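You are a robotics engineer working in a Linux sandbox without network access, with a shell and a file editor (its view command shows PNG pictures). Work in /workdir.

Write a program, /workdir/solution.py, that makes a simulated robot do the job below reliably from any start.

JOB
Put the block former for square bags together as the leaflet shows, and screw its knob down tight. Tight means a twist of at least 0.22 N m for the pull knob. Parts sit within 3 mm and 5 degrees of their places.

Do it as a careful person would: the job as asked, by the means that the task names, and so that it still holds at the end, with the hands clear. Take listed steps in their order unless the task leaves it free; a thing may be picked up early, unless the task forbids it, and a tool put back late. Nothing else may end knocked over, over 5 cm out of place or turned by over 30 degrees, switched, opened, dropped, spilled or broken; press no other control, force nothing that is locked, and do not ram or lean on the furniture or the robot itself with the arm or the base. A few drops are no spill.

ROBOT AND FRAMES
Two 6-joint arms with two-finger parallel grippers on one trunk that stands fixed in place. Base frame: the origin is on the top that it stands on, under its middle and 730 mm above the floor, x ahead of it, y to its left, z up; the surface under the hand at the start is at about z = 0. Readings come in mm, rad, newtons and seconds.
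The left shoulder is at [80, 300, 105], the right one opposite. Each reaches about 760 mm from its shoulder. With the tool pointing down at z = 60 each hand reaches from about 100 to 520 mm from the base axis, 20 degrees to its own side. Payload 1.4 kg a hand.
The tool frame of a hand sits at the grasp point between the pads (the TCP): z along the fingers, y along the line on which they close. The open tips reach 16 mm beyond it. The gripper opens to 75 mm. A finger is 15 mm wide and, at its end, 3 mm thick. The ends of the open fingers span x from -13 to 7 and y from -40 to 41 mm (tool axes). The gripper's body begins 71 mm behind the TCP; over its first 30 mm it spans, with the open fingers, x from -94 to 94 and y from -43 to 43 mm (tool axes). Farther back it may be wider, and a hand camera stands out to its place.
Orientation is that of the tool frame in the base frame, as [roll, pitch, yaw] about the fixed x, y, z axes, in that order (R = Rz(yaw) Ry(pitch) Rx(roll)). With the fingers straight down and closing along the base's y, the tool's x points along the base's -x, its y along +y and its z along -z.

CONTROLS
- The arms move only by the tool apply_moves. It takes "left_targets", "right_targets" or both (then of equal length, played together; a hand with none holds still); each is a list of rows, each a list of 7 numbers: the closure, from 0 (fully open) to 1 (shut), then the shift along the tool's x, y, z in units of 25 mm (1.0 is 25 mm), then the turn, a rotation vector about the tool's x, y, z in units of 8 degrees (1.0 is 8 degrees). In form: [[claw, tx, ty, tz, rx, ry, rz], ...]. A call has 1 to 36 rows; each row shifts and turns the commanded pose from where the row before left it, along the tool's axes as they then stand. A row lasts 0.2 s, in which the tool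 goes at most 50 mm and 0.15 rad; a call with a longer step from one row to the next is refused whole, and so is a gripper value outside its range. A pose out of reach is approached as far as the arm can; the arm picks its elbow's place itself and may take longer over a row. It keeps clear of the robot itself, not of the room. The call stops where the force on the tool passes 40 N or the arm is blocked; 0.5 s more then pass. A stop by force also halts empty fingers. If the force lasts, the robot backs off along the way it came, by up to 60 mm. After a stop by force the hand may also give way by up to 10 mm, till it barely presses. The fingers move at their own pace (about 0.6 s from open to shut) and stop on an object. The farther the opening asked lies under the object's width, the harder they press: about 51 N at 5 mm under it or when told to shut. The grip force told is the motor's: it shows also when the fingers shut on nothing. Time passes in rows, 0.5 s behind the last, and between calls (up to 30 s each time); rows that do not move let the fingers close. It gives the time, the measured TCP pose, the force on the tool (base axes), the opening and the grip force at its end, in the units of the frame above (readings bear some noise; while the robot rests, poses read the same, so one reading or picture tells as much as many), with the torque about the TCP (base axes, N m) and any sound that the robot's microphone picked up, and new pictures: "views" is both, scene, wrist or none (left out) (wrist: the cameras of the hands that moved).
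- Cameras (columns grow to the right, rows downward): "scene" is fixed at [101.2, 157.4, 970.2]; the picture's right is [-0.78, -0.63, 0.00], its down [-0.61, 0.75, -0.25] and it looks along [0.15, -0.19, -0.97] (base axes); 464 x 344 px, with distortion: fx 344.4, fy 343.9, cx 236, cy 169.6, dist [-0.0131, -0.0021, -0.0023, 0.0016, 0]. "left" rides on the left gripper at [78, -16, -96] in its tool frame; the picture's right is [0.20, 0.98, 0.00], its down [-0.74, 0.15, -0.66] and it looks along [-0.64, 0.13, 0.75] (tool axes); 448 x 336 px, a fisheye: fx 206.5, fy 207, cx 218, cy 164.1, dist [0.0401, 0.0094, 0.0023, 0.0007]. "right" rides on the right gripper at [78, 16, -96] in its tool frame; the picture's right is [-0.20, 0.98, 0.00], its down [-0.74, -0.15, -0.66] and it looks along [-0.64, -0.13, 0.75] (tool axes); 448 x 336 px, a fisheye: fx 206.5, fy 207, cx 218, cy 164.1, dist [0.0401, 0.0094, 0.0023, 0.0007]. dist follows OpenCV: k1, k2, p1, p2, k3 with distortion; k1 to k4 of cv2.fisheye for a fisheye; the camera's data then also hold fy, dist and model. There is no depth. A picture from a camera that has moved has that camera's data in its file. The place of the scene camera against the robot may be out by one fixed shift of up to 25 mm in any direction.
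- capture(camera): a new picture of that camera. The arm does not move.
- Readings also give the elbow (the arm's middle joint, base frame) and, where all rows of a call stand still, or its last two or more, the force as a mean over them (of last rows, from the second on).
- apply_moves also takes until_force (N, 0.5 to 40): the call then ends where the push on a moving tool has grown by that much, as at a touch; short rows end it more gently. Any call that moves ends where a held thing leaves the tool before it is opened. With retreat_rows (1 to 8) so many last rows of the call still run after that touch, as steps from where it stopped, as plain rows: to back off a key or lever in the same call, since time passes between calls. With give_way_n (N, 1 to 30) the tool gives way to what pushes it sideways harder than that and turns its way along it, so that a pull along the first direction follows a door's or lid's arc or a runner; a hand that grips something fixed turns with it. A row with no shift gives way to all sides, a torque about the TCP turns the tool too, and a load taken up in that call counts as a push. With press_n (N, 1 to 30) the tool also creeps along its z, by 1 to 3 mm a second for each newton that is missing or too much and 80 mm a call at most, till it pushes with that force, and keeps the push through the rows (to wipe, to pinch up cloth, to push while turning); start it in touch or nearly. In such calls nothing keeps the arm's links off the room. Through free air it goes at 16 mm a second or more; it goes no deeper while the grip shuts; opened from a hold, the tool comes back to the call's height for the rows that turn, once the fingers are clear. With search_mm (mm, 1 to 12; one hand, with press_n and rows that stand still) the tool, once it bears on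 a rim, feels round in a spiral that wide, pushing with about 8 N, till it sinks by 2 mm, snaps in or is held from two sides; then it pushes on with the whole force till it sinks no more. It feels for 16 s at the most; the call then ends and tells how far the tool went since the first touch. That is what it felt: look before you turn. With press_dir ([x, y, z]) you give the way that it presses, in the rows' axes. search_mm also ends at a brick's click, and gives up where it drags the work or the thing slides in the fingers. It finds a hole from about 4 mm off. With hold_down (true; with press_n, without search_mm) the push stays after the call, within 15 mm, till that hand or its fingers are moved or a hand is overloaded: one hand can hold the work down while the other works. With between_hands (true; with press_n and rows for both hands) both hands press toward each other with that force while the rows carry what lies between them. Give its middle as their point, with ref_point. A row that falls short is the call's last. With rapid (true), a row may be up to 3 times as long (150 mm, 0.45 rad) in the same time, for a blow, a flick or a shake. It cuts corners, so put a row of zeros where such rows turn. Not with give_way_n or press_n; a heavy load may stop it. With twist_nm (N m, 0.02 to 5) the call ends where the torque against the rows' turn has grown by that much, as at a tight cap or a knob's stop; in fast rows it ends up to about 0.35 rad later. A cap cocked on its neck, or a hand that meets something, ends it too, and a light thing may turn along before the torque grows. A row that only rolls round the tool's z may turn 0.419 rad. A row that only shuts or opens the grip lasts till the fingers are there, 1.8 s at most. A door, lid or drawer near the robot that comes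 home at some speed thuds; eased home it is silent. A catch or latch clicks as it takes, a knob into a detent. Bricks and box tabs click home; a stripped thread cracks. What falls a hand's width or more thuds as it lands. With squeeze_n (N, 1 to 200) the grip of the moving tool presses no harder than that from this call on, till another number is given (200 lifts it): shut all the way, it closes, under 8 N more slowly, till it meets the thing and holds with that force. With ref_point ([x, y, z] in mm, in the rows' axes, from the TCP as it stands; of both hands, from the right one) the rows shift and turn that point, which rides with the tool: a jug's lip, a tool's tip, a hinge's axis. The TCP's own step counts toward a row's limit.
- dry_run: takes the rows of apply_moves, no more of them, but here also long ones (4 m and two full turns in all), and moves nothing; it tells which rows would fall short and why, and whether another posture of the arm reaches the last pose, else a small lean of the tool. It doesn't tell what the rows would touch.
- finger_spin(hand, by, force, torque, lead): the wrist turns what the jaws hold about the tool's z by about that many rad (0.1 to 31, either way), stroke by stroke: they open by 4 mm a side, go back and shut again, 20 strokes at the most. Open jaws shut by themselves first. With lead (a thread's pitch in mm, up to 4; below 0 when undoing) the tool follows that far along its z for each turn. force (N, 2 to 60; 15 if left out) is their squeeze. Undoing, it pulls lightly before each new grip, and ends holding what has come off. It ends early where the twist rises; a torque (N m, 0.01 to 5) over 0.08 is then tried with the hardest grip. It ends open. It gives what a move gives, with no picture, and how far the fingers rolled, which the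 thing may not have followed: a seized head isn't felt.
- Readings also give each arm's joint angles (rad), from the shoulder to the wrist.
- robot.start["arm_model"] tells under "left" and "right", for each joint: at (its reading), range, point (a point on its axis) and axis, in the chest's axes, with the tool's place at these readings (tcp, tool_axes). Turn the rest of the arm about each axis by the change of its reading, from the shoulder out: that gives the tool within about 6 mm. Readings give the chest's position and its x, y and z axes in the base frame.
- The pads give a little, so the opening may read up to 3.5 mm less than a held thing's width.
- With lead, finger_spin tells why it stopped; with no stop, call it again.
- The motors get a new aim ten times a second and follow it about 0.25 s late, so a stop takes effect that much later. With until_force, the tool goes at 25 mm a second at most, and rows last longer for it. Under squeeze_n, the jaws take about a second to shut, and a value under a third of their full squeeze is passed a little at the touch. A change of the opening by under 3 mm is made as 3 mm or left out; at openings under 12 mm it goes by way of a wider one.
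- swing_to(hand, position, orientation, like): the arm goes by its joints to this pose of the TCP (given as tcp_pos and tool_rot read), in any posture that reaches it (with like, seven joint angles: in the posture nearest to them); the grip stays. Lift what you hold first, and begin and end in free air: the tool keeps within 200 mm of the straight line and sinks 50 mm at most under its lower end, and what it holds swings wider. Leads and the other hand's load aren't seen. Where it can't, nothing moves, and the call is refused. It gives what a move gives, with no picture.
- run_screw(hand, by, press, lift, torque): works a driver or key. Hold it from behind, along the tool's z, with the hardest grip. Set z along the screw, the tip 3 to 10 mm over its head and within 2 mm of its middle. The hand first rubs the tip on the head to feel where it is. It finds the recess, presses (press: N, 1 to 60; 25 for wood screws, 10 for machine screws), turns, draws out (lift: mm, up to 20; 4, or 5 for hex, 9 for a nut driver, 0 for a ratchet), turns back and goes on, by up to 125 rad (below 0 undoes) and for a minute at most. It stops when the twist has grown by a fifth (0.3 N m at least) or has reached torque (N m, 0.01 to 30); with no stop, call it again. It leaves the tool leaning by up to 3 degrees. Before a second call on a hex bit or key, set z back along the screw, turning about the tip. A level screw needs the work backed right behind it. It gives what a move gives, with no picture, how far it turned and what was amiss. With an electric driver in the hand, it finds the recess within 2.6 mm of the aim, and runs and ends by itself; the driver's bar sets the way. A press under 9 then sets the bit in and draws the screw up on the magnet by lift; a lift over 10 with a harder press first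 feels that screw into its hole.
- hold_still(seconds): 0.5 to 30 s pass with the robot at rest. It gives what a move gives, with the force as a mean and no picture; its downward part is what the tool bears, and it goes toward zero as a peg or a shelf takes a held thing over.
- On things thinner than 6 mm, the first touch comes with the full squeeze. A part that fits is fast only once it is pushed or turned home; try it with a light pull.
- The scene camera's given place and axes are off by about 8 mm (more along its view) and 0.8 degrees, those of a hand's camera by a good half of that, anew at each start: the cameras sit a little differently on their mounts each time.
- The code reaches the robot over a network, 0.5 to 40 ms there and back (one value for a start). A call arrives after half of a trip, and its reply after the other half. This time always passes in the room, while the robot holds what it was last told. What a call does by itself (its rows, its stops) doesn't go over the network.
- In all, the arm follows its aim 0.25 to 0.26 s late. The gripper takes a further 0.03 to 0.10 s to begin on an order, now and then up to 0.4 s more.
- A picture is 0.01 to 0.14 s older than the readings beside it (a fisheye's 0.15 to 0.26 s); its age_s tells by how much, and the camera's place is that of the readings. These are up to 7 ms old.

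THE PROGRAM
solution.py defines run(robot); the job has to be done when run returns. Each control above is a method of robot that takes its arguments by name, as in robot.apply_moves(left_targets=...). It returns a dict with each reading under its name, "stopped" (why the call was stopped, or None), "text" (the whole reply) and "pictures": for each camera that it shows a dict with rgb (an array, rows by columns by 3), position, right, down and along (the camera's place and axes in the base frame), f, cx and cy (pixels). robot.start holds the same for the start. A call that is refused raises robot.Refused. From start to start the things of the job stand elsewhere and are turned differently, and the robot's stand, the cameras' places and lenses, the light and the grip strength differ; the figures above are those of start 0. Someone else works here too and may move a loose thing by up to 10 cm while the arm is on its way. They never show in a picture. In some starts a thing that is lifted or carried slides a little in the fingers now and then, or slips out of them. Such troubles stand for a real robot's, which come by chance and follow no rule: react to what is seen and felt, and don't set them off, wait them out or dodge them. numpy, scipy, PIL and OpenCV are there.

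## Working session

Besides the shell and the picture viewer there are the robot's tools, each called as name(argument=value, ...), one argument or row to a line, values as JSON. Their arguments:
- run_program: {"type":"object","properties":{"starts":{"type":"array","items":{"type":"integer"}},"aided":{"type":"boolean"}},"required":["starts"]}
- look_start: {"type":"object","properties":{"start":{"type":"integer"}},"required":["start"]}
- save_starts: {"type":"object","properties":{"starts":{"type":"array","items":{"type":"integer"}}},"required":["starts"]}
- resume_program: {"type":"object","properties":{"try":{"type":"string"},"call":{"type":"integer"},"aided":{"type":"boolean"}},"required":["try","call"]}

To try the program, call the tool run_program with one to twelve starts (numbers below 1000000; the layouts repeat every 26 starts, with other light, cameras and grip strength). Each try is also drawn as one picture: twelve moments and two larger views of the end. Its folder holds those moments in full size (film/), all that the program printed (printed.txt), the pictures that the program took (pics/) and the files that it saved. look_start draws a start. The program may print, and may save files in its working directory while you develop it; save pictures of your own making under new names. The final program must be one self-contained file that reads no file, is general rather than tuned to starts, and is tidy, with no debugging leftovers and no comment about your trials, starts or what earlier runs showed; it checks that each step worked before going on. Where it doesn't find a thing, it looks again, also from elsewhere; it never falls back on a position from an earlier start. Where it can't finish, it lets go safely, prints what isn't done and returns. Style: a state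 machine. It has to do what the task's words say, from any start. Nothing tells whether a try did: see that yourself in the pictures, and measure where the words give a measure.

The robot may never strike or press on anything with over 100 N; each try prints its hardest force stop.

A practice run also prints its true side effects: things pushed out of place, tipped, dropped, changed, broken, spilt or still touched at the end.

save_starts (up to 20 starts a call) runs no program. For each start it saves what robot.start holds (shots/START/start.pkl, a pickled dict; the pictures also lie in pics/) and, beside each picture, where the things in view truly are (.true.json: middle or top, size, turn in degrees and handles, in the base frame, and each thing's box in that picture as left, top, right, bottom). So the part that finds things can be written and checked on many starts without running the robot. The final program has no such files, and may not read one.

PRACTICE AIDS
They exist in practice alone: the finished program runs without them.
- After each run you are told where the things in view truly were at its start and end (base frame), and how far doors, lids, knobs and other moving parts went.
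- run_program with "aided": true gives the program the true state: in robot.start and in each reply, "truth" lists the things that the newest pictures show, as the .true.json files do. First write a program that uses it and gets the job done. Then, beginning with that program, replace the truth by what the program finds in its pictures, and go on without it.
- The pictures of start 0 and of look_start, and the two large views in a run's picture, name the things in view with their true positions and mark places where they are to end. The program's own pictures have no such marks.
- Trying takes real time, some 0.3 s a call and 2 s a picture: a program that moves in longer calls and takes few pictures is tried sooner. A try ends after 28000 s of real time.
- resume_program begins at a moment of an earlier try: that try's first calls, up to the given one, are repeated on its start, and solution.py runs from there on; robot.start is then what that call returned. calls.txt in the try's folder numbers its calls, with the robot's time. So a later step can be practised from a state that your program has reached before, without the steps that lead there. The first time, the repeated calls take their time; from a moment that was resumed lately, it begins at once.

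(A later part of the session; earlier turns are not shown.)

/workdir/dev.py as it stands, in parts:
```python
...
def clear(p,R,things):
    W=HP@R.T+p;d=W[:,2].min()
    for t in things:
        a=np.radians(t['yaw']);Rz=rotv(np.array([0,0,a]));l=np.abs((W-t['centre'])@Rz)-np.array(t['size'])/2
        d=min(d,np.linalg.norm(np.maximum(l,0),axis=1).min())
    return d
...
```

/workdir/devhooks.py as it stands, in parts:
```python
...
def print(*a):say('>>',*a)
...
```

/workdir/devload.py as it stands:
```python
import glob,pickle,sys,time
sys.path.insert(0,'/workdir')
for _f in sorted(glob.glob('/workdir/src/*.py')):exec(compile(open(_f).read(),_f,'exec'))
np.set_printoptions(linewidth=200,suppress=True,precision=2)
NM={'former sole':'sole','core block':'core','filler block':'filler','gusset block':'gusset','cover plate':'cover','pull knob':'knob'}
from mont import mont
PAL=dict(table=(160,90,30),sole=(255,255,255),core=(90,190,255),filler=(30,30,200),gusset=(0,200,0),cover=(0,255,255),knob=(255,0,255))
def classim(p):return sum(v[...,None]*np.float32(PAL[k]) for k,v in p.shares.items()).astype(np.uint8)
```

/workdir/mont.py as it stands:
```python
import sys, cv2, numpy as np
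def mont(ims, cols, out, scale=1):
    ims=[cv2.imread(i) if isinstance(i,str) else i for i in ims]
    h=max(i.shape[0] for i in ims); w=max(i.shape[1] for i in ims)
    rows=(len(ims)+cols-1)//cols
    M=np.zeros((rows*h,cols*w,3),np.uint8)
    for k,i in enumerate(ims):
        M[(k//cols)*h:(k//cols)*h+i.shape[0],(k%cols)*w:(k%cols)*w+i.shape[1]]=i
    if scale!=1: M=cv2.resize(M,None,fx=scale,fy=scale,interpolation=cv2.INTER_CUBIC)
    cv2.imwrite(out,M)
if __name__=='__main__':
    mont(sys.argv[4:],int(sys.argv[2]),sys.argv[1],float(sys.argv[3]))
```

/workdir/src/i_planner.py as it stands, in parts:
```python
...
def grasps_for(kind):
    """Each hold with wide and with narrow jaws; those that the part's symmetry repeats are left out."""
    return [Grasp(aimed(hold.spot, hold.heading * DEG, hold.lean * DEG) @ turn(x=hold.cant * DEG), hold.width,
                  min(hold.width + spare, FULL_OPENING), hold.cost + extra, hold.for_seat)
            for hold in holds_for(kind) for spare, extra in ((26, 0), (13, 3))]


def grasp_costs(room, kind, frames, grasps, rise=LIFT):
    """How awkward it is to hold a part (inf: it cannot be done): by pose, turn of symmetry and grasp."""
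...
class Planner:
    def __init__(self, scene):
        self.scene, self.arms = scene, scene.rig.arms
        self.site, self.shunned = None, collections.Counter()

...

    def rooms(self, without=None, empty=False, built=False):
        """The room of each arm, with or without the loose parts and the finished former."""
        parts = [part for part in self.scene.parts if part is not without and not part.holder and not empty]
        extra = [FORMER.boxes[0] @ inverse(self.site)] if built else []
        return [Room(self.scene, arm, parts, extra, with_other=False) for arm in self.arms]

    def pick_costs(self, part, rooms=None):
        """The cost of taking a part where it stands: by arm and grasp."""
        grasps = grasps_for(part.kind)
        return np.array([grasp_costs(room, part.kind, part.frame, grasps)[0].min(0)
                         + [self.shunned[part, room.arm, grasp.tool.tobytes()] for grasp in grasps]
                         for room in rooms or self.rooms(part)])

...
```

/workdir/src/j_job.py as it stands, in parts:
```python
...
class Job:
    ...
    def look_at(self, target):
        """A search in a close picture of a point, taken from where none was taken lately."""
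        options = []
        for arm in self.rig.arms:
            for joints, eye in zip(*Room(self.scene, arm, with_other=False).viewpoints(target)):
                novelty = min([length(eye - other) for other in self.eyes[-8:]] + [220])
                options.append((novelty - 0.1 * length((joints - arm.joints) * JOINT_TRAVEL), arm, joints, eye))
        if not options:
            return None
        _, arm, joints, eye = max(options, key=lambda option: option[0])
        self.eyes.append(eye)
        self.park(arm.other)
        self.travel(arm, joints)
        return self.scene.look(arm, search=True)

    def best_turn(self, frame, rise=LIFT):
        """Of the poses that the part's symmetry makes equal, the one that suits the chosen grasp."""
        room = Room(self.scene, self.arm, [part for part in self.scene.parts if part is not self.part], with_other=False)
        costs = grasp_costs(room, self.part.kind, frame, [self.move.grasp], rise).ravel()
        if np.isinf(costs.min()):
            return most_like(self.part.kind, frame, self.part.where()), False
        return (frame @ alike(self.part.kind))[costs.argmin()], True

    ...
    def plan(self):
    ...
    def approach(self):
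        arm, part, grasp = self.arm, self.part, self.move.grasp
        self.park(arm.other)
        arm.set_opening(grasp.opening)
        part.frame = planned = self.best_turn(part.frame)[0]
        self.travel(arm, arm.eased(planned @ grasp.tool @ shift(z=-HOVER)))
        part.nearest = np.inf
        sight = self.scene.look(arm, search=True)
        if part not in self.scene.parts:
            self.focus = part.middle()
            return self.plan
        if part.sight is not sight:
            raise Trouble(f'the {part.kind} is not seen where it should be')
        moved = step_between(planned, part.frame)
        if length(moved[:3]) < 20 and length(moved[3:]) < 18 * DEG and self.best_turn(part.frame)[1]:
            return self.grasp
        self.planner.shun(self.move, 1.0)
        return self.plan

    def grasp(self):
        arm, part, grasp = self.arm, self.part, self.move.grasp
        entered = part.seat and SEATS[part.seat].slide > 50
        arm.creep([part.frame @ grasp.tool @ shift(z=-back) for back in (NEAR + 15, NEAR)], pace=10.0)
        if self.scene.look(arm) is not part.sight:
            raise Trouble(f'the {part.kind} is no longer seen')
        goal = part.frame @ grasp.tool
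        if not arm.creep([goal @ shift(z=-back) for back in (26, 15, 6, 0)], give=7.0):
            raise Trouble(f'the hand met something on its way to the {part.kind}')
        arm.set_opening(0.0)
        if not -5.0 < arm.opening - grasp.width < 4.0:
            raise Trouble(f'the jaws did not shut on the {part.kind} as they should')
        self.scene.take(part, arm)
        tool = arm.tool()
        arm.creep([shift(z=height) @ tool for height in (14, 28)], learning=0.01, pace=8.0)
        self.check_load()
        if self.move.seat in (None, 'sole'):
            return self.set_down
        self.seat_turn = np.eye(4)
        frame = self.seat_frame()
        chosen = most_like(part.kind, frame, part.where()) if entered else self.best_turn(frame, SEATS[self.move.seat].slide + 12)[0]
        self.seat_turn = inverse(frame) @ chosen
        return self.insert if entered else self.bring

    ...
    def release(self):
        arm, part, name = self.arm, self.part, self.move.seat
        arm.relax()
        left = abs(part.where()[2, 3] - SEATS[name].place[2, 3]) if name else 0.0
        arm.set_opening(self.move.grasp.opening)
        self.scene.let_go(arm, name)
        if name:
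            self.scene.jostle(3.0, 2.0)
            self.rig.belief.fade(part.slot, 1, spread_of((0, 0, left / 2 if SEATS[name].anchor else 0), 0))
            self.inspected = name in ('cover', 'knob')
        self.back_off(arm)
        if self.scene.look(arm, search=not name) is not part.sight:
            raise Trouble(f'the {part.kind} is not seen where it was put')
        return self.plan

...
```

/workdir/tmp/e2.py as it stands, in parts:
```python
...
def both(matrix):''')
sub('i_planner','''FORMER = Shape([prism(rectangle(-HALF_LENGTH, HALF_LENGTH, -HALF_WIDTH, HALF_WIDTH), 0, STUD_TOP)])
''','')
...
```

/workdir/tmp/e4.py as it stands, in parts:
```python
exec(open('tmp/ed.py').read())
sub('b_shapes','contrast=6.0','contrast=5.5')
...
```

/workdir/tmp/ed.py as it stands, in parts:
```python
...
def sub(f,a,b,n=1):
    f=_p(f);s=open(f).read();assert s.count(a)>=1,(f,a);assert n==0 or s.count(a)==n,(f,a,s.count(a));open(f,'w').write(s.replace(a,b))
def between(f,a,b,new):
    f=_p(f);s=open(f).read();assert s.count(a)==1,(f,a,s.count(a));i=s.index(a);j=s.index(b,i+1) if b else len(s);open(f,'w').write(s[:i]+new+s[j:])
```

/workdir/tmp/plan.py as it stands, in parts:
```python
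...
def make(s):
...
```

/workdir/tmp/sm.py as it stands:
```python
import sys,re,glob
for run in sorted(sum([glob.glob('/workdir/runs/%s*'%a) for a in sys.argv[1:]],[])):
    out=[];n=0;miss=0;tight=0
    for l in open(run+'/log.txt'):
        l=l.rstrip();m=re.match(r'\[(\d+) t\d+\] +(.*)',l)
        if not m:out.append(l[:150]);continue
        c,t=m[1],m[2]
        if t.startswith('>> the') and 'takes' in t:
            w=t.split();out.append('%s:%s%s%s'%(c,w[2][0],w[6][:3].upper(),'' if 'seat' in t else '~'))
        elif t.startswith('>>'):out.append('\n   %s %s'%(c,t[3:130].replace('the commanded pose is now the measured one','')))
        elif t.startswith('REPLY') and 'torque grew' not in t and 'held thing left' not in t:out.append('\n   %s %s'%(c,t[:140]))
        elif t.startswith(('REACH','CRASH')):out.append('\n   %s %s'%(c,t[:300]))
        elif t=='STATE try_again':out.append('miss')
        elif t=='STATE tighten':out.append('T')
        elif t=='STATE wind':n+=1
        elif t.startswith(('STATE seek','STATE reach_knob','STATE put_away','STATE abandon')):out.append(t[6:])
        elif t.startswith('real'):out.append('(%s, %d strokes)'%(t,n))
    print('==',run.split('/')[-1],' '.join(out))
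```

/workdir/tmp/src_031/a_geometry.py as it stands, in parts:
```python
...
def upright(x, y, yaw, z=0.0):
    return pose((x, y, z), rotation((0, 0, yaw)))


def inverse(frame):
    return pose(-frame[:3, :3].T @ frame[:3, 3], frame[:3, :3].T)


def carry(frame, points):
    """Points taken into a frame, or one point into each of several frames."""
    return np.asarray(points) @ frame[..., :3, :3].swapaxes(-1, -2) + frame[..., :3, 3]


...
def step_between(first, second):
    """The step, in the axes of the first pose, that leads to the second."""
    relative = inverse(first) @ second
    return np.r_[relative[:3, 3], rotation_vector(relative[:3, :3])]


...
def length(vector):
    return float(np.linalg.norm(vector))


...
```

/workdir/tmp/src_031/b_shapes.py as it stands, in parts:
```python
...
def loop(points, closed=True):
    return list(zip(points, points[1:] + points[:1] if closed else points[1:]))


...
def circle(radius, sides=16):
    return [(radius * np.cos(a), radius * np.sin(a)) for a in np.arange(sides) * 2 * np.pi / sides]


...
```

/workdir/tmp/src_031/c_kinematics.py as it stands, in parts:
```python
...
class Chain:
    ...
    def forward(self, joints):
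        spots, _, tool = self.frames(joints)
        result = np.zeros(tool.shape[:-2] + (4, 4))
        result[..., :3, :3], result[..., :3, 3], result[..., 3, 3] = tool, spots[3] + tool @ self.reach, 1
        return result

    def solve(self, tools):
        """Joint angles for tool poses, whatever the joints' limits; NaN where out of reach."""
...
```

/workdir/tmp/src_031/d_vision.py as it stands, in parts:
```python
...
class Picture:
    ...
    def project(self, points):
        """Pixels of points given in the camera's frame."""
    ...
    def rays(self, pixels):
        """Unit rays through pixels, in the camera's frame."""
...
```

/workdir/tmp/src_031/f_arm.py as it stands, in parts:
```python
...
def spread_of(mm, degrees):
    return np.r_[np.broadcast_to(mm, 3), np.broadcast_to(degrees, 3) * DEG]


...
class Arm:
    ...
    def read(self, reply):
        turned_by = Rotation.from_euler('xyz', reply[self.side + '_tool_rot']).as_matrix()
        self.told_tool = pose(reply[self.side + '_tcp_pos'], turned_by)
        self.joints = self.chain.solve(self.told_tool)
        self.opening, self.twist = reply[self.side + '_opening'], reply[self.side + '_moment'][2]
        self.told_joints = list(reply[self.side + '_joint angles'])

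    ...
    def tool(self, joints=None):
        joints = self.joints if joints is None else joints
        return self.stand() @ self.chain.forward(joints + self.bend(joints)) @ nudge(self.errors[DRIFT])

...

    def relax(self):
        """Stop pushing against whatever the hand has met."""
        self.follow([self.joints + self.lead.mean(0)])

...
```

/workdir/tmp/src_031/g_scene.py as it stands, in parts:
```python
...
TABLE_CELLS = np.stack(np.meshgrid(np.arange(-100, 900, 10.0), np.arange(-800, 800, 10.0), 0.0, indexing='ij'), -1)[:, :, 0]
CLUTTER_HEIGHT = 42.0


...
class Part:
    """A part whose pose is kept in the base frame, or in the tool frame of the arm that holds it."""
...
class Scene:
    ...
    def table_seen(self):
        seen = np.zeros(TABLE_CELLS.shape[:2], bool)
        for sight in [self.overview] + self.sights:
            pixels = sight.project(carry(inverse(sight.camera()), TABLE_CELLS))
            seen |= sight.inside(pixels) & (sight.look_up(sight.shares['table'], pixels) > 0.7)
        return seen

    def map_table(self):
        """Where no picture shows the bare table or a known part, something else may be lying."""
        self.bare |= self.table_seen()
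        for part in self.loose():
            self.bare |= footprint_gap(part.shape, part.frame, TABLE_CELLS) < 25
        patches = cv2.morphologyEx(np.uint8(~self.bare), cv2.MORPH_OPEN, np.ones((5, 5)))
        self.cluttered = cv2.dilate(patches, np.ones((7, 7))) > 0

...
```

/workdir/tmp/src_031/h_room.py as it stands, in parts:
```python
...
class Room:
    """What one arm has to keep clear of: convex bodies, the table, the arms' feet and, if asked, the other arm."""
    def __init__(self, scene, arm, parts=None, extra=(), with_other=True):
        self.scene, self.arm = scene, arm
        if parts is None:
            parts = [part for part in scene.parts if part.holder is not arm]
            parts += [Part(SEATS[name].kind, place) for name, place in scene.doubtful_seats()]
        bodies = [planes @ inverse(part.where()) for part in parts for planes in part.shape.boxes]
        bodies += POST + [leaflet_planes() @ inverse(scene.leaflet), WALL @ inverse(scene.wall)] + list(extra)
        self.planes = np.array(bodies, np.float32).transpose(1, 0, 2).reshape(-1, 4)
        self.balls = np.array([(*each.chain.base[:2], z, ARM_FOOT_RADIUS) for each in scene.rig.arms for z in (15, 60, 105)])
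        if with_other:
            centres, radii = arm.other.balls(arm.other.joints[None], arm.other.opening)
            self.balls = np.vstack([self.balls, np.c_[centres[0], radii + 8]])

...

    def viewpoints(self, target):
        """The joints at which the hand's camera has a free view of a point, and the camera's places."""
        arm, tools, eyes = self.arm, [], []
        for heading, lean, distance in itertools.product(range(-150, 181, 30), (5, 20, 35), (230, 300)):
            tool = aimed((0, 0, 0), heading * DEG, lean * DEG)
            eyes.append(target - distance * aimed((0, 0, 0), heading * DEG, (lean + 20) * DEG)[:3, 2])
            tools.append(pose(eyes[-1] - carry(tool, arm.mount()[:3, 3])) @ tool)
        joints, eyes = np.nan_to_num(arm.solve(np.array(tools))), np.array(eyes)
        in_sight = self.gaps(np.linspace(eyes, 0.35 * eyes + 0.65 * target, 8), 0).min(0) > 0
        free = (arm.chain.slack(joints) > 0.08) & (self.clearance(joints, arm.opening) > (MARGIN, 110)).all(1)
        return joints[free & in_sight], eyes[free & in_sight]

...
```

```bash
cd /workdir && sed -n 245,530p src/g_scene.py
```

```text
    def measure_mount(self, sight):
        """The outline of the fingers tells how the camera sits on the hand."""
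        for _ in range(2):
            hand, guess = sight.own_hand()
            slopes = sight.slopes(guess, sight.camera_slopes(), in_hand=True)
            spread = self.belief.foresee(slopes)
            starts = [shift(x, y) @ guess for x in (-4, 0, 4) for y in (-4, 0, 4)]
            match = max((Match(sight, hand, guess, spread, start, [], (6, 4, 2, 2)) for start in starts),
                        key=lambda match: match.support)
            if match.support > 0.8:
                self.belief.update(slopes, match.information, match.pull)
                sight.hand_depth = sight.depth_map([sight.own_hand()])
                return True
        return False

    def settle_drift(self, sight):
        """The small errors that the arm's model leaves change as the arm moves on."""
        arm = sight.arm
        keep = np.exp(-0.02 - length(sight.joints - arm.looked_from) / 0.6)
        self.belief.fade(arm.slot[DRIFT], keep, ARM_DOUBT[DRIFT] * np.sqrt(1 - keep ** 2))
        arm.errors[DRIFT] *= keep
        arm.looked_from = sight.joints

    def study(self, sight, search=True):
        """Follow the known parts in a picture, then look in it for others."""
        self.settle_drift(sight)
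        camera_slopes = sight.camera_slopes()
        parts = sorted(self.parts, key=lambda part: length(sight.frame_of(part)[:3, 3]))
        missed = [part for part in parts if part.holder in (None, sight.arm) and not self.follow(sight, part, camera_slopes)]
        if any(part.seat and not self.is_buried(part) for part in missed):
            self.find_former(sight, camera_slopes, self.top_part() in missed or not self.former_in(sight))
            sight.former_missed = not self.former_in(sight)
        if search and self.former_in(sight):
            self.search_seats(sight, camera_slopes)
        while search and self.search(sight, camera_slopes):
            pass

    def former_in(self, sight):
        return any(part.sight is sight for part in self.seated.values() if part.kind != 'knob' and not self.is_buried(part))

    def is_buried(self, part):
        """Under its blocks only a rim of the sole shows, which mirrors the table's colour."""
        return part.seat == 'sole' and 'first filler' in self.seated

    def follow(self, sight, part, camera_slopes):
        """Correct a part's pose by a picture; False if the part should show there and does not."""
        guess, others = sight.frame_of(part), self.bodies(sight, part)
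        points = carry(guess, part.shape.points[::4])
        shown = sight.inside(sight.project(points)) & (hit_distance(points, others + [sight.own_hand()], -1) > 1)
        loose = part.holder is None and part.seat is None
        if shown.mean() < (0.45 if loose else 0.1):
            return True
        slopes = sight.slopes(guess, camera_slopes, part, part.holder is not None)
        if part.holder:
            match = self.match_in_hand(sight, part, slopes, others)
        else:
            match = sight.locate(part.kind, [guess], self.belief.foresee(slopes), others, slide=not self.is_buried(part))
        coloured = match.colour > (0.3 if match.support < 0.85 else -0.05) or self.is_buried(part)
        if match.support > (0.42 if part.holder and part.kind == 'knob' else 0.55) and coloured and match.surprise < 40:
            self.belief.update(slopes, match.information, match.pull_toward(guess))
            part.trust, part.sight, part.match = min(part.trust + 1, 3), sight, match
        elif loose and match.area > 60:
            gone, close = match.colour < -0.1, match.range < 330
            part.trust -= 2 * gone + close + (gone and close)
            if part.trust < 0:
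                self.forget(part)
        return part.sight is sight or match.support > 0.45 and match.colour > 0.8

    def top_part(self):
        return next(self.seated[name] for name in ('cover', 'core', 'sole') if name in self.seated)

    def former_fit(self, sight, gains, moved, shifts):
        """For the former, moved so and then by each shift: its pixels of the right colour, in view, and in all."""
        camera = sight.camera()
        bodies = [(part.shape, inverse(camera) @ moved @ part.frame) for part in self.seated.values()]
        middle = carry(bodies[0][1], FORMER.centre)
        rays = middle + lattice(7.0, 18)[:, :2] @ np.linalg.svd(middle[None])[2][1:]
        depths = np.array([hit_distance(rays, [body]) for body in bodies])
        hit = np.isfinite(depths.min(0))
        rays, owners, points = rays[hit], depths.argmin(0)[hit], rays[hit] * depths.min(0)[hit, None]
        areas = (7.0 * sight.focal[0]) ** 2 * length(middle) / np.linalg.norm(rays, axis=1) ** 3
        areas *= (owners > 0) | (np.abs(carry(camera, points)[:, 2] - PLATE_HEIGHT) < 1)
        shifted = points + (shifts @ camera[:3, :3])[:, None]
        columns, rows = np.clip(sight.project(shifted).round().astype(int), 0, (sight.width - 1, sight.height - 1)).T
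        found = gains[owners[:, None], rows, columns].T
        areas = areas * (points ** 2).sum(1) / (shifted ** 2).sum(2)
        return (areas * [found, found != 0, np.ones(found.shape)]).sum(2)

    def find_former(self, sight, camera_slopes, doubted):
        """The former may have been turned or pushed as a whole: find the least move after which its colours fit."""
        sole, parts = self.seated['sole'].frame, list(self.seated.values())
        others = sight.depth_map([(part.shape, sight.frame_of(part)) for part in self.parts if part.holder])
        gains = np.array([sight.agreement(part.kind) * sight.open_view * np.isinf(others) for part in parts])
        moved, still = np.eye(4), np.zeros((1, 3))
        before, in_view, _ = self.former_fit(sight, gains, moved, still)[:, 0]
        if before > 0.7 * in_view and not doubted:
            return
        for step, angle, count in ((16.0, 12 * DEG, 7), (6.0, 4 * DEG, 3), (2.0, 1.3 * DEG, 3)):
            shifts, options = lattice(step, count), []
            for index in range(-count, count + 1):
                turned_ = spun(moved, carry(moved, sole[:3, 3]), index * angle)
                effort = np.linalg.norm(shifts + carry(turned_, sole[:3, 3]) - sole[:3, 3], axis=1) + abs(yaw_of(turned_)) / DEG
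                scores = self.former_fit(sight, gains, turned_, shifts)[0] * (1 - effort / 600)
                options.append((scores.max(), pose(shifts[scores.argmax()]) @ turned_))
            moved = max(options, key=lambda option: option[0])[1]
        after, in_view, whole = self.former_fit(sight, gains, moved, still)[:, 0]
        needed = np.interp(length(carry(moved, sole[:3, 3]) - sole[:3, 3]), (15, 40), (0.45, 0.7))
        if after > max(0.5 * in_view, before + 0.03 * in_view + 40) and in_view > needed * whole:
            for part in parts:
                part.frame, part.sight = moved @ part.frame, None
            self.jostle(4.0, 3.0)
            for part in parts[::-1]:
                self.follow(sight, part, camera_slopes)

    def match_in_hand(self, sight, part, slopes, others):
        """A held part may have slid or swung between the pads; a wilder guess has to fit clearly better."""
        to_camera, own, best = inverse(sight.arm.mount()), slopes[:, part.slot], None
        down = sight.arm.tool()[:3, :3].T @ -UP * (1, 0, 1)
        across = np.cross(down, (0, 1, 0))
        for drops, sides, swings, doubt in SLIPS:
            guesses = [to_camera @ pose(drop * down + side * across) @ turn(y=swing * DEG) @ part.frame
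                       for drop, side, swing in itertools.product(drops, sides, swings)]
            spread = self.belief.foresee(slopes) + own @ np.diag(doubt * IN_HAND) ** 2 @ own.T
            match = sight.locate(part.kind, guesses, spread, others, tries=4 * doubt, slide=False)
            if best is None or match.merit > best.merit + 0.08:
                best, added = match, doubt * IN_HAND
            if best.support > 0.62:
                break
        self.belief.fade(part.slot, 1, added)
        return best

    def search_seats(self, sight, camera_slopes):
        for name, place in self.doubtful_seats():
            part, doubt = Part(SEATS[name].kind, place), spread_of((2, 2, SEATS[name].play[2] + 1), (0.3, 0.3, 3))
            guess = sight.frame_of(part)
            spread = self.belief.foresee(sight.slopes(guess, camera_slopes)) + np.diag(doubt ** 2)
            match = sight.locate(part.kind, [guess], spread, self.bodies(sight), slide=False)
            if match.area > 150 and match.support > 0.68 and match.colour > 0.5 and match.surprise < 20:
                part.frame, part.seat, part.sight, part.match = sight.camera() @ match.frame, name, sight, match
                self.belief.enrol(part, doubt)
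                self.parts.append(part)
                self.seated[name] = part

    def search(self, sight, camera_slopes):
        """Add the part that best explains a patch of colour which no known part accounts for."""
        sure = [(part.shape, sight.frame_of(part)) for part in self.parts
                if part.holder or part.seat or (part.sight is sight and part.nearest < 1.3 * part.match.range)]
        explained = cv2.dilate(np.uint8(np.isfinite(sight.depth_map(sure))), np.ones((5, 5))) > 0
        found = []
        for kind in filter(self.free_seats, SHAPES):
            for patch in sight.patches(kind, explained):
                if (kind, patch) not in sight.explanations:
                    sight.explanations[kind, patch] = self.best_explanation(sight, kind, patch, camera_slopes)
                match = sight.explanations[kind, patch]
                found += [(match.merit * match.area ** 0.2, kind, patch, match)] if match else []
        if found:
            _, kind, patch, match = max(found, key=lambda entry: entry[0])
            sight.explanations[kind, patch] = None
            self.admit(sight, kind, match, camera_slopes)
        return bool(found)

    def best_explanation(self, sight, kind, patch, camera_slopes):
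        """Parts are taken to stand until something has gone wrong; after that they may also lie."""
        ways = resting_poses(kind, 15)[:None if self.shaken else 1]
        matches = [self.explain(sight, kind, patch, poses, camera_slopes) for poses in ways]
        near = matches[:1] + [match for match in matches[1:] if match and match.range < 520]
        return max((match for match in near if match and self.is_convincing(sight, kind, match)), default=None,
                   key=lambda match: match.merit + 0.04 * (match is matches[0]))

    def explain(self, sight, kind, patch, poses, camera_slopes):
        """The best match of a part that rests, in one of these poses, where a patch of its colour is seen."""
        camera, shape, (area, pixel) = sight.camera(), SHAPES[kind], patch
        ray = camera[:3, :3] @ sight.rays(pixel)
        bulk = carry(poses, PLATE_HEIGHT * UP if kind == 'sole' else shape.centre)
        spot = camera[:3, 3] + ray * (bulk[0, 2] - camera[2, 3]) / min(ray[2], -0.01)
        if not self.could_stand_at(spot):
            return None
        guesses = [inverse(camera) @ pose(spot - offset) @ each for each, offset in zip(poses, bulk)]
        seeming = [np.isfinite(sight.silhouette(shape, guess, 0)[1]).sum() for guess in guesses[:7:3]]
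        if not 0.25 * min(seeming) < area < 2.5 * max(seeming):
            return None
        others = [(part.shape, sight.frame_of(part)) for part in self.parts
                  if (part.sight is sight or part.holder) and length((part.middle() - spot)[:2]) > 40]
        seen = self.belief.foresee(sight.slopes(inverse(camera) @ pose(spot), camera_slopes))
        spread = np.diag(np.r_[0, 0, seen[2, 2], np.full(2, np.trace(seen[3:5, 3:5]) / 2), 0] + doubt_on_table(25, 10) ** 2)
        spread = both(poses[0, :3, :3].T) @ spread @ both(poses[0, :3, :3])
        match = sight.locate(kind, guesses, spread, others, tries=5)
        if match.colour > 0.6 and match.support < 0.78:
            match = sight.locate(kind, guesses, spread, others, tries=len(guesses))
        if SYMMETRY[kind] > np.pi:
            reversed_ = spun(match.frame, carry(match.frame, shape.centre), np.pi, camera[2, :3])
            match = max(match, sight.locate(kind, [reversed_], spread, others, slide=False), key=lambda match: match.merit)
        return match

    def is_convincing(self, sight, kind, match):
        """A good fit, nearly all in the picture, with table round it: the leaflet's drawings have paper."""
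        if match.support < 0.62 or match.colour < 0.5:
            return False
        shape, camera = SHAPES[kind], sight.camera()
        whole = sight.inside(sight.project(carry(match.frame, shape.points))).mean()
        middle, size, angle = cv2.minAreaRect(np.float32(carry(camera @ match.frame, shape.skeleton)[:, :2]))
        corners = at_height(cv2.boxPoints((middle, (size[0] + 20, size[1] + 20), angle)), 0)
        ring = sight.project(carry(inverse(camera), np.vstack([np.linspace(a, b, 6) for a, b in loop(corners)])))
        table, paper = [np.nansum(sight.look_up(sight.shares[name], ring)) for name in ('table', 'sole')]
        return whole > 0.75 and table > max(5, 1.5 * paper) and self.could_stand_at(np.r_[middle, 0])

    def could_stand_at(self, spot):
        robot = [(0, 0)] + [arm.chain.base[:2] for arm in self.rig.arms]
        behind = self.leaflet is not None and (np.abs(carry(inverse(self.leaflet), spot)[:2]) < (195, 80)).all()
        return (-80 < spot[0] < 820 and abs(spot[1]) < 750 and not behind
                and min(length(spot[:2] - point) for point in robot) > 75)

    def admit(self, sight, kind, match, camera_slopes):
        """Enter a newly matched part, unless one that was seen from nearer, or fits better, is in its place."""
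        part = Part(kind, at_rest(kind, sight.camera() @ match.frame))
        rivals = [other for other in self.parts if length((other.middle() - part.middle())[:2]) < 30]
        for other in rivals:
            if other.sight is sight and other.match.merit > match.merit - 0.02:
                other.nearest = min(other.nearest, other.match.range)
                return
        if any(other.holder or other.seat or other.nearest < 0.9 * match.range for other in rivals):
            return
        same = [other for other in rivals if other.kind == kind]
        before = same[0].frame if same else part.frame
        if same:
            same[0].frame, part = part.frame, same[0]
            self.belief.fade(part.slot, 0, doubt_on_table(30, 15))
        else:
            self.belief.enrol(part, doubt_on_table(30, 15))
        self.parts = [other for other in self.parts if other not in rivals] + [part]
        guess = sight.frame_of(part)
        self.belief.update(sight.slopes(guess, camera_slopes, part), match.information, match.pull_toward(guess))
        part.frame = most_like(kind, part.frame, before)
        part.trust, part.nearest, part.sight, part.match = 1, match.range, sight, match

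    def find_leaflet(self, anew=False):
        """Search for the pose at which the leaflet's outline has paper inside and table outside."""
        rounds = [(35, 12 * DEG, 35)] * anew + [(12, 4 * DEG, 20), (4, 1.3 * DEG, 10)]
        for index, (step, angle, gap) in enumerate(rounds):
            if anew and index == 0:
                axes = np.arange(200, 900, step), np.arange(-700, 700, step), np.arange(-np.pi, np.pi, angle)
            else:
                axes = [middle + size * np.arange(-4, 5) for middle, size in
                        zip((*self.leaflet[:2, 3], yaw_of(self.leaflet)), (step, step, angle))]
            poses = np.stack(np.meshgrid(*axes), -1).reshape(-1, 3)
            scores = np.concatenate([self.leaflet_scores(batch, gap) for batch in np.array_split(poses, len(poses) // 700)])
            self.leaflet = upright(*poses[scores.argmax()])
        self.find_wall()

    def find_wall(self):
        """The wall rises behind the leaflet, on the nearest line beyond which no table top is seen."""
        table = TABLE_CELLS[cv2.morphologyEx(np.uint8(self.table_seen()), cv2.MORPH_OPEN, np.ones((3, 3))) > 0]
        walls = [self.leaflet @ turn(z=angle * DEG) @ shift(y=depth) for angle in range(-14, 15, 2) for depth in range(60, 200, 8)]
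        self.wall = min(walls, key=lambda wall: (wall[:3, 3] - (250, 0, 0)) @ wall[:3, 1]
                        + 2 * np.sum((table - wall[:3, 3]) @ wall[:3, 1] > 0))

    def leaflet_scores(self, poses, gap):
        slope = (LEAFLET_RIDGE - LEAFLET_FRONT) / length(LEAFLET_RIDGE - LEAFLET_FRONT)
        across, back = np.eye(3)[:2]
        pairs = [(LEAFLET_FRONT + x * across, slope, -back) for x in np.linspace(-170, 170, 7)]
        for side in (across, -across):
            pairs += [(LEAFLET_FRONT + LEAFLET_HALF * side + distance * way, -side, side)
                      for way, distance in ((slope, 50), (slope, 110), (slope, 170), (back, 60), (back, 140))]
        face = [LEAFLET_FRONT + x * across + up * slope for x in np.linspace(-175, 175, 8) for up in (45, 80, 165, 200)]
        groups = [[edge + gap * inward for edge, inward, _ in pairs], [edge + gap * out for edge, _, out in pairs], face,
                  [LEAFLET_FRONT + x * across + up * slope for x, up in LEAFLET_YELLOW]]
        points = np.vstack(groups) @ about(2, poses[:, 2]).transpose(0, 2, 1) + (poses * (1, 1, 0))[:, None]
        scores = 0
        for sight in [self.overview] + self.sights:
            camera = sight.camera()
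            pixels = sight.project(carry(inverse(camera), points))
            inside, outside, printed, spots = np.split(pixels, np.cumsum([len(group) for group in groups[:3]]), 1)
            paper, table = sight.shares['sole'] + sight.shares['knob'], sight.shares['table']
            scores += np.nansum(np.minimum(sight.look_up(paper, inside), sight.look_up(table, outside)), 1)
            scores -= np.nansum(sight.look_up(table, inside), 1) + np.nansum(sight.look_up(table, printed), 1)
            yellow = cv2.dilate(sight.shares['cover'], np.ones((round(0.3 * gap + 3) * 2 + 1,) * 2))
            found = np.nan_to_num(sight.look_up(yellow, spots) - 0.5).sum(1)
            toward = camera[:3, 3] - points[:, -1]
            facing = (toward * (about(2, poses[:, 2]) @ np.cross(across, slope))).sum(1) / np.linalg.norm(toward, axis=1)
            scores += 8 * (facing > 0.15) * found
        return scores
```

```bash
cd /workdir && export OMP_NUM_THREADS=1; cp -r src tmp/src_033; cat tmp/ed.py; python3 - <<'E'
exec(open('tmp/ed.py').read())
sub('f_arm',"""    def relax(self):""","""    def can_reach(self, tool):
        \"\"\"Ask the robot whether it would go straight to a pose, or shy away from its own body.\"\"\"
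        row = self.row(step_between(self.command, self.chain.forward(self.solve(tool))))
        return 'fall short' not in self.rig.robot.dry_run(**{self.side + '_targets': [row]})['text']

    def relax(self):""")
sub('g_scene',"""CLUTTER_HEIGHT = 42.0
""","""CLUTTER_HEIGHT = 42.0
""")
E
grep -n "class Shape" -A32 src/b_shapes.py; grep -n "^def box" -A8 src/b_shapes.py
```

```text
def _p(f):return f if '.' in f else '/workdir/src/%s.py'%f
def sub(f,a,b,n=1):
    f=_p(f);s=open(f).read();assert s.count(a)>=1,(f,a);assert n==0 or s.count(a)==n,(f,a,s.count(a));open(f,'w').write(s.replace(a,b))
def between(f,a,b,new):
    f=_p(f);s=open(f).read();assert s.count(a)==1,(f,a,s.count(a));i=s.index(a);j=s.index(b,i+1) if b else len(s);open(f,'w').write(s[:i]+new+s[j:])
9:class Shape:
10-    def __init__(self, pieces, edges=(), spacing=3.0, outline_only=False, boxy=True, contrast=9.0):
11-        self.outline_only, self.contrast = outline_only, contrast
12-        self.corners = [np.asarray(piece, float) for piece in pieces]
13-        self.planes = [np.unique(ConvexHull(c).equations.round(5), axis=0) for c in self.corners]
14-        every = np.vstack(self.corners)
15-        self.low, self.high = every.min(0), every.max(0)
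16-        self.boxes = [box(piece.min(0), piece.max(0)) for piece in ([every] if boxy else self.corners)]
17-        hull = every[ConvexHull(every).vertices]
18-        self.skeleton = np.unique(((hull[:, None] + hull[None]) / 2).reshape(-1, 3), axis=0) if len(hull) < 30 else hull
19-        self.centre = (self.low + self.high) / 2
20-        self.radius = length(self.high - self.low) / 2
21-        self.edges = np.asarray(edges, float).reshape(-1, 2, 3)
22-        points, along, owner = [], [], []
23-        for index, (start, end) in enumerate(self.edges):
24-            size = length(end - start)
25-            count = max(1, round(size / spacing))
26-            for fraction in (np.arange(count) + 0.5) / count:
27-                points.append(start + fraction * (end - start))
28-                along.append((end - start) / size)
29-                owner.append(index)
30-        self.points, self.along, self.owner = np.array(points), np.array(along), np.array(owner)
31-
32-    def entry(self, eye, rays, grow=0.0):
33-        """Where each ray from the eye enters the shape, in ray lengths (inf: never)."""
34-        nearest = np.full(len(rays), np.inf)
35-        for planes in self.planes:
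36-            gap = planes[:, :3] @ eye + planes[:, 3] - grow
37-            rate = (planes[:, :3] / -(gap[:, None] + 1e-9)) @ rays.T
38-            facing = gap > 0
39-            enter = rate[facing].min(0, initial=1e9)
40-            hit = (enter > 0) & (enter > rate[~facing].max(0, initial=0))
41-            nearest[hit] = np.minimum(nearest[hit], 1 / enter[hit])
4:def box(low, high):
5-    """The six planes (outward normal, offset) that bound a box."""
6-    return np.c_[np.vstack([np.eye(3), -np.eye(3)]), np.r_[-np.asarray(high), low]]
7-
8-
9-class Shape:
10-    def __init__(self, pieces, edges=(), spacing=3.0, outline_only=False, boxy=True, contrast=9.0):
11-        self.outline_only, self.contrast = outline_only, contrast
12-        self.corners = [np.asarray(piece, float) for piece in pieces]
```

```bash
cd /workdir && export OMP_NUM_THREADS=1; cat > tmp/x.py <<'E'
exec(open('/workdir/devload.py').read())
D=pickle.load(open('runs/033_start94/look_069.pkl','rb'))
pic=Picture(D['pic'],D['cast']);im=cv2.resize(np.ascontiguousarray(D['pic']['rgb'][...,::-1]),None,fx=4,fy=4,interpolation=cv2.INTER_CUBIC)
for z,col in((0,(0,255,0)),(20,(0,0,255))):
  c=np.array([(60+sx*36,-300+sy*100,z) for sx,sy in((1,1),(1,-1),(-1,-1),(-1,1))],float)
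  pts=np.vstack([np.linspace(a,b,25) for a,b in loop(c)])
  for p in pic.project(carry(inverse(D['camera']),pts)):
    if np.isfinite(p).all():cv2.circle(im,tuple(int(v*4+1.5) for v in p),2,col,-1)
cv2.imwrite('tmp/m.png',im[0:700,900:1792])
E
python3 tmp/x.py
```

```text
(no output)
```

View /workdir/tmp/m.png

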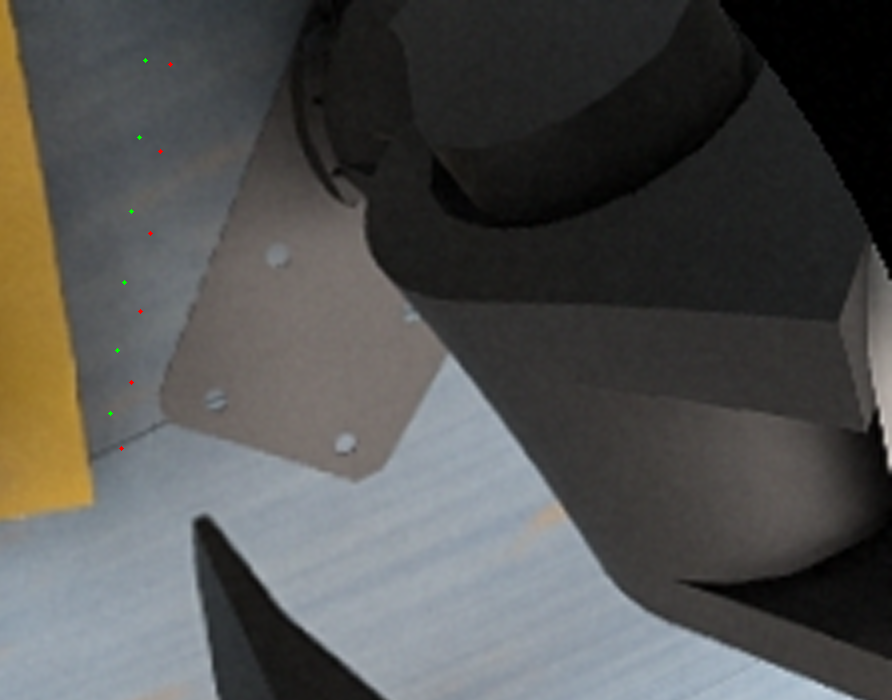

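```bash
cd /workdir && export OMP_NUM_THREADS=1; cat > tmp/x.py <<'E'
exec(open('/workdir/devload.py').read())
for n,px in(('069',[(264.3,103.5),(316.3,121),(298,12),(337,87)]),('068',[(241/1.4,151/1.4),(289/1.4,143/1.4),(333/1.4,226/1.4),(268/1.4,196/1.4)])):
  D=pickle.load(open('runs/033_start94/look_%s.pkl'%n,'rb'))
  pic=Picture(D['pic'],D['cast']);C=D['camera']
  for z in(0,10,20):
    print(n,z,[ (C[:3,3]+(r:=C[:3,:3]@pic.rays(p))*(z-C[2,3])/r[2]).round()[:2].tolist() for p in px])
E
python3 tmp/x.py
```

```text
069 0 [[84.0, -203.0], [18.0, -202.0], [86.0, -297.0], [15.0, -247.0]]
069 10 [[87.0, -207.0], [25.0, -206.0], [90.0, -296.0], [22.0, -248.0]]
069 20 [[91.0, -211.0], [32.0, -210.0], [93.0, -295.0], [29.0, -250.0]]
068 0 [[25.0, -197.0], [85.0, -201.0], [86.0, -393.0], [17.0, -290.0]]
068 10 [[32.0, -188.0], [90.0, -193.0], [91.0, -376.0], [24.0, -278.0]]
068 20 [[39.0, -180.0], [95.0, -184.0], [95.0, -360.0], [32.0, -266.0]]
```

```bash
cd /workdir && export OMP_NUM_THREADS=1; python3 - <<'E'
exec(open('tmp/ed.py').read())
sub('g_scene',"""CLUTTER_HEIGHT = 42.0
""","""CLUTTER_HEIGHT = 42.0
# Half the size of the plate on which an arm stands
MOUNTING_PLATE = np.array([44.0, 104.0, 10.0])
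""")
sub('g_scene',"""        \"\"\"Where no picture shows the bare table or a known part, something else may be lying.\"\"\"
        self.bare |= self.table_seen()
""","""        \"\"\"Where no picture shows the bare table or a known thing, something else may be lying.\"\"\"
        self.bare |= self.table_seen()
        for arm in self.rig.arms:
            self.bare |= (np.abs(TABLE_CELLS - arm.chain.base) < MOUNTING_PLATE + 20).all(-1)
""")
sub('h_room',"""        bodies += POST + [leaflet""","""        bodies += [box(each.chain.base - MOUNTING_PLATE, each.chain.base + MOUNTING_PLATE) for each in scene.rig.arms]
        bodies += POST + [leaflet""")
sub('h_room',"""    def viewpoints(self, target):""","""    def viewpoints(self, target, distances):""")
sub('h_room',"(5, 20, 35), (230, 300)):","(5, 20, 35), distances):")
between('j_job',"""        options = []
        for arm in self.rig.arms:
            for joints, eye""","        if not options:","""        options = []
        for distances in ((230, 300), (380, 450)):
            for arm in self.rig.arms:
                for joints, eye in zip(*Room(self.scene, arm, with_other=False).viewpoints(target, distances)):
                    novelty = min([length(eye - other) for other in self.eyes[-8:]] + [220])
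                    options.append((novelty - 0.1 * length((joints - arm.joints) * JOINT_TRAVEL), arm, joints, eye))
            if options:
                break
""")
between('i_planner',"        self.site, self.shunned = None","    def rooms(","""        self.site, self.shunned = None, collections.defaultdict(float)

    def shun(self, move, cost):
        \"\"\"Make a grasp that did not work, and those like it, dearer till a part of this kind is seated.\"\"\"
        steps = np.array([step_between(move.grasp.tool, grasp.tool) for grasp in grasps_for(move.part.kind)])
        self.shunned[move.part.kind, move.arm] += cost * np.exp(-np.linalg.norm(steps / spread_of(30, 10), axis=1))

""")
sub('i_planner',"""        return np.array([grasp_costs(room, part.kind, part.frame, grasps)[0].min(0)
                         + [self.shunned[part, room.arm, grasp.tool.tobytes()] for grasp in grasps]
""","""        return np.array([grasp_costs(room, part.kind, part.frame, grasps)[0].min(0) + self.shunned[part.kind, room.arm]
""")
sub('j_job',"""            self.inspected = name in ('cover', 'knob')
""","""            self.inspected = name in ('cover', 'knob')
            self.planner.shunned.clear()
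""")
between('j_job',"        if length(moved[:3]) < 20 and","    def grasp(self)","""        in_place = length(moved[:3]) < 20 and length(moved[3:]) < 18 * DEG
        if in_place and self.best_turn(part.frame)[1] and arm.can_reach(part.frame @ grasp.tool):
            return self.grasp
        self.planner.shun(self.move, 3.0 * in_place)
        return self.plan

""")
sub('i_planner',"dearer till a part of this kind is seated","dearer till the next part is seated")
E
cat > tmp/near.py <<'E'
exec(open('/workdir/tmp/plan.py').read().split("def desc")[0])
rig,sc=make(16);P=Planner(sc);sc.parts=[]
for kind in('cover','knob','gusset','sole'):
  print(kind)
  for y in range(-460,1,40):
    row=''
    for x in range(20,261,20):
      n=tot=0
      for yaw in range(0,180,30):
        p=Part(kind,upright(x,y,yaw*DEG));pts=carry(p.frame,p.shape.skeleton)
        if (np.abs(pts[:,:2]-(60,-300))<(38,102)).all(1).any() or np.linalg.norm(pts[:,:2],axis=1).min()<52 or (np.abs(p.frame[:2,3]-(60,-300))<(38,102)).all():continue
        tot+=1;n+=np.isfinite(P.pick_costs(p).min())
      row+=' %d/%d'%(n,tot) if tot>n else '  ok ' [:4] if tot else '  - '
    print('%5d'%y,row)
E
python3 tmp/near.py
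```

```text
cover
 -460   ok  ok  ok  ok  ok  ok  ok  ok  ok  ok  ok  ok  ok
 -420   ok  -   -   -   ok  ok  ok  ok  ok  ok  ok  ok  ok
 -380   -   -   -   -   -  0/1  ok  ok  ok  ok  ok  ok  ok
 -340   -   -   -   -   -   -  0/1  ok  ok  ok  ok  ok  ok
 -300   -   -   -   -   -   -  0/1  ok 5/6  ok  ok  ok  ok
 -260   -   -   -   -   -   -  0/1  ok  ok  ok  ok  ok  ok
 -220   -   -   -   -   -  0/1  ok  ok  ok  ok  ok  ok  ok
 -180   ok  -   -   -  0/1  ok  ok  ok  ok  ok  ok  ok  ok
 -140   ok  ok  ok  ok  ok  ok  ok  ok  ok  ok  ok  ok  ok
 -100   ok  ok  ok 5/6  ok  ok  ok  ok  ok  ok  ok  ok  ok
  -60   -   -   ok 2/3  ok  ok  ok  ok  ok  ok  ok  ok  ok
  -20   -   -   -  1/2  ok  ok  ok  ok  ok  ok  ok  ok  ok
knob
 -460   ok  ok  ok  ok  ok  ok  ok  ok  ok  ok  ok  ok  ok
 -420   ok  -   -   -   ok  ok  ok  ok  ok  ok  ok  ok  ok
 -380   -   -   -   -   -   ok  ok  ok  ok  ok  ok  ok  ok
 -340   -   -   -   -   -  0/6  ok  ok  ok  ok  ok  ok  ok
 -300   -   -   -   -   -  0/6 0/6  ok  ok  ok  ok  ok  ok
 -260   -   -   -   -   -  0/6  ok  ok  ok  ok  ok  ok  ok
 -220   -   -   -   -   -   ok  ok  ok  ok  ok  ok  ok  ok
 -180   ok  -   -   -   ok  ok  ok  ok  ok  ok  ok  ok  ok
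 -140   ok  ok  ok  ok  ok  ok  ok  ok  ok  ok  ok  ok  ok
 -100   ok  ok  ok  ok  ok  ok  ok  ok  ok  ok  ok  ok  ok
  -60   -   ok  ok  ok  ok  ok  ok  ok  ok  ok  ok  ok  ok
  -20   -   -   -   ok  ok  ok  ok  ok  ok  ok  ok  ok  ok
gusset
 -460   ok  ok  ok  ok  ok  ok  ok  ok  ok  ok  ok  ok  ok
 -420   ok  ok  ok  ok  ok  ok  ok  ok  ok  ok  ok  ok  ok
 -380   -   -   -   -   -   ok  ok  ok  ok  ok  ok  ok  ok
 -340   -   -   -   -   -  0/1 2/6 5/6  ok  ok  ok  ok  ok
 -300   -   -   -   -   -  0/1 1/6 3/6  ok  ok  ok  ok  ok
 -260   -   -   -   -   -  0/1 4/6 5/6  ok  ok  ok  ok  ok
 -220   -   -   -   -   -   ok  ok  ok  ok  ok  ok  ok  ok
 -180   ok  ok  ok  ok  ok  ok  ok  ok  ok  ok  ok  ok  ok
 -140   ok  ok  ok  ok  ok  ok  ok  ok  ok  ok  ok  ok  ok
 -100   ok  ok  ok  ok  ok  ok  ok  ok  ok  ok  ok  ok  ok
  -60   -  1/2  ok  ok  ok  ok  ok  ok  ok  ok  ok  ok  ok
  -20   -   -   -   ok  ok  ok  ok  ok  ok  ok  ok  ok  ok
sole
 -460   ok  ok  ok  ok  ok  ok  ok  ok  ok  ok  ok  ok  ok
 -420   ok  -   -   -   ok  ok  ok  ok  ok  ok  ok  ok  ok
 -380   -   -   -   -   -   -   ok  ok  ok  ok  ok  ok  ok
 -340   -   -   -   -   -   -   ok  ok  ok  ok  ok  ok  ok
 -300   -   -   -   -   -   -   ok  ok  ok  ok  ok  ok  ok
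 -260   -   -   -   -   -   -   ok  ok  ok  ok  ok  ok  ok
 -220   -   -   -   -   -   -   ok  ok  ok  ok  ok  ok  ok
 -180   ok  -   -   -   ok  ok  ok  ok  ok  ok  ok  ok  ok
 -140   ok  ok  ok  ok  ok  ok  ok  ok  ok  ok  ok  ok  ok
 -100   ok  ok  ok  ok  ok  ok  ok  ok  ok  ok  ok  ok  ok
  -60   -   -   ok  ok  ok  ok  ok  ok  ok  ok  ok  ok  ok
  -20   -   -   -   ok  ok  ok  ok  ok  ok  ok  ok  ok  ok
```

```bash
cd /workdir && export OMP_NUM_THREADS=1; python3 tmp/sm.py 033 | grep -v "^   " | cut -c1-260; python3 tmp/sm.py 033_start93 033_start95 033_start102| cut -c1-200; cat tmp/ins3.py | head -30
```

```text
== 033_start100 39:rSOL 63:lCOR 114:rFIL 158:lFIL 204:rGUS 257:rGUS~ 281:lGUS 329:rCOV 366:rKNO T 
== 033_start101 39:rSOL 63:lCOR 115:lFIL 163:lFIL 220:rGUS 262:lGUS 308:rCOV 345:rKNO miss T 
== 033_start102 39:lSOL 63:rCOR 115:rFIL miss 173:rFIL~ 
== 033_start103 33:lCOV~ 58:lSOL 82:lCOR~ 106:lCOR 149:rFIL 207:lFIL 252:rGUS~ 277:lGUS 328:lGUS~ 353:lGUS 411:lCOV 453:lKNO T 
== 033_start92 37:lSOL 61:rCOR 109:rFIL 155:lFIL~ 180:rFIL 226:lGUS~ 251:rGUS miss 308:rCOV~ 
== 033_start93 39:lSOL 63:lCOR 110:lFIL 161:rFIL miss miss miss miss 302:rGUS miss miss 418:lGUS~ 443:lGUS 495:rCOV 534:lKNO T 
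== 033_start94 39:lSOL 63:lCOR 112:lFIL miss 167:lFIL 208:lGUS 250:lGUS 309:rCOV~ 
== 033_start95 39:lSOL 63:lCOR 108:lFIL miss 177:lFIL~ 201:lFIL miss miss miss miss miss 319:lGUS miss 377:rGUS~ 402:lGUS 451:lCOV 486:lKNO T 
== 033_start96 39:lSOL 63:lCOR 122:lFIL 165:lFIL miss 278:lGUS miss miss 374:lGUS 419:rCOV 461:lKNO~ 486:lKNO T 
== 033_start97 39:lSOL 63:lCOR 112:lFIL 160:lFIL miss 221:lGUS 262:lGUS~ 265:lGUS~ 268:lGUS~ 293:rGUS miss 357:lCOV 397:lKNO 
== 033_start98 39:lSOL 63:rCOR 111:rFIL 166:lFIL 215:lGUS 259:lGUS 310:rCOV~ 335:rCOV 371:rKNO T 
== 033_start99 39:lFIL~ 63:lSOL 87:lCOR 130:rFIL miss miss 219:lFIL 267:lGUS 319:rGUS 401:rCOV 
== 033_start102 39:lSOL 63:rCOR 115:rFIL miss 173:rFIL~ 
   188 set_down: the right arm stopped: stopped in row 6 (right hand): the held thing left the tool; the commanded pose is now the mea 
   190 the filler has slipped out of the hand 200:rFIL~ 226:rFIL 275:rGUS miss miss miss miss miss miss 
   426 try_again: the gusset does not go in put_away 438:lGUS 490:lGUS miss 
   594 align: a pose is out of reach for the left arm put_away 606:rGUS 656:rCOV 694:rKNO T 
   859 The former is put together, and its knob is tight with 0.50 N m. (real 1858 s cpu 134, 14 strokes)
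== 033_start93 39:lSOL 63:lCOR 110:lFIL 161:rFIL miss miss miss miss 302:rGUS miss miss 418:lGUS~ 443:lGUS 495:rCOV 534:lKNO T 
   684 The former is put together, and its knob is tight with 0.54 N m. (real 1481 s cpu 101, 13 strokes)
== 033_start95 39:lSOL 63:lCOR 108:lFIL miss 177:lFIL~ 201:lFIL miss miss miss miss miss 319:lGUS miss 377:rGUS~ 402:lGUS 451:lCOV 486:lKNO T 
   630 The former is put together, and its knob is tight with 0.48 N m. (real 1323 s cpu 89, 13 strokes)
import sys,re,glob,pickle,numpy as np
import cv2
rows=[]
for run in sorted(sum([glob.glob('/workdir/runs/%s*'%a) for a in sys.argv[1:]],[])):
    L=open(run+'/log.txt').read().split('\n');kind='';last=None
    for i,l in enumerate(L):
        m=re.search(r'>> the (\w+) hand takes the (\w+)',l)
        if m:kind=m[2][:3];first=True
        m=re.search(r'est \[(.*?)\] yaw (\S+) \| true \[(.*?)\] yaw (\S+) tilt (\S+)',l)
        if m:last=(np.array(m[1].split(),float),float(m[2]),np.array(m[3].split(),float),m[4],m[5])
        if 'STATE insert' in l:
            j=i+1
            while 'STATE' not in L[j]:j+=1
            if last and last[0][2]>50 or kind in('cov','cor'):
                s=np.sign(last[0][0]) if kind in('fil','gus') else 1
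                rows.append((kind,first,'try_again' in L[j],s*last[0][:2],s*last[2][:2]))
            first=False
im=np.full((640,1280,3),255,np.uint8)
for k,kind in enumerate(('cor','fil','gus','cov')):
    R=[r for r in rows if r[0]==kind];F=[r for r in R if r[1]]
    d=np.array([r[4]-r[3] for r in R])
    print(kind,'first tries',len(F),'missed',sum(r[2] for r in F),'| later',len(R)-len(F),'missed',sum(r[2] for r in R if not r[1]),'true-est',d.mean(0).round(2),d.std(0).round(2))
    c={'fil':36,'gus':22}.get(kind,0)
    for j,i in enumerate((3,4)):
        o=np.array([160+320*k,160+320*j])
        for g in range(-3,4):
            col=(120,)*3 if g==0 else (220,)*3
            cv2.line(im,(int(o[0]+45*g),int(o[1]-140)),(int(o[0]+45*g),int(o[1]+140)),col);cv2.line(im,(int(o[0]-140),int(o[1]+45*g)),(int(o[0]+140),int(o[1]+45*g)),col)
        cv2.putText(im,'%s %s x0=%d'%(kind,('est','true')[j],c),(int(o[0]-150),int(o[1]-145)),0,.5,(0,0,0))
        for r in R:
```

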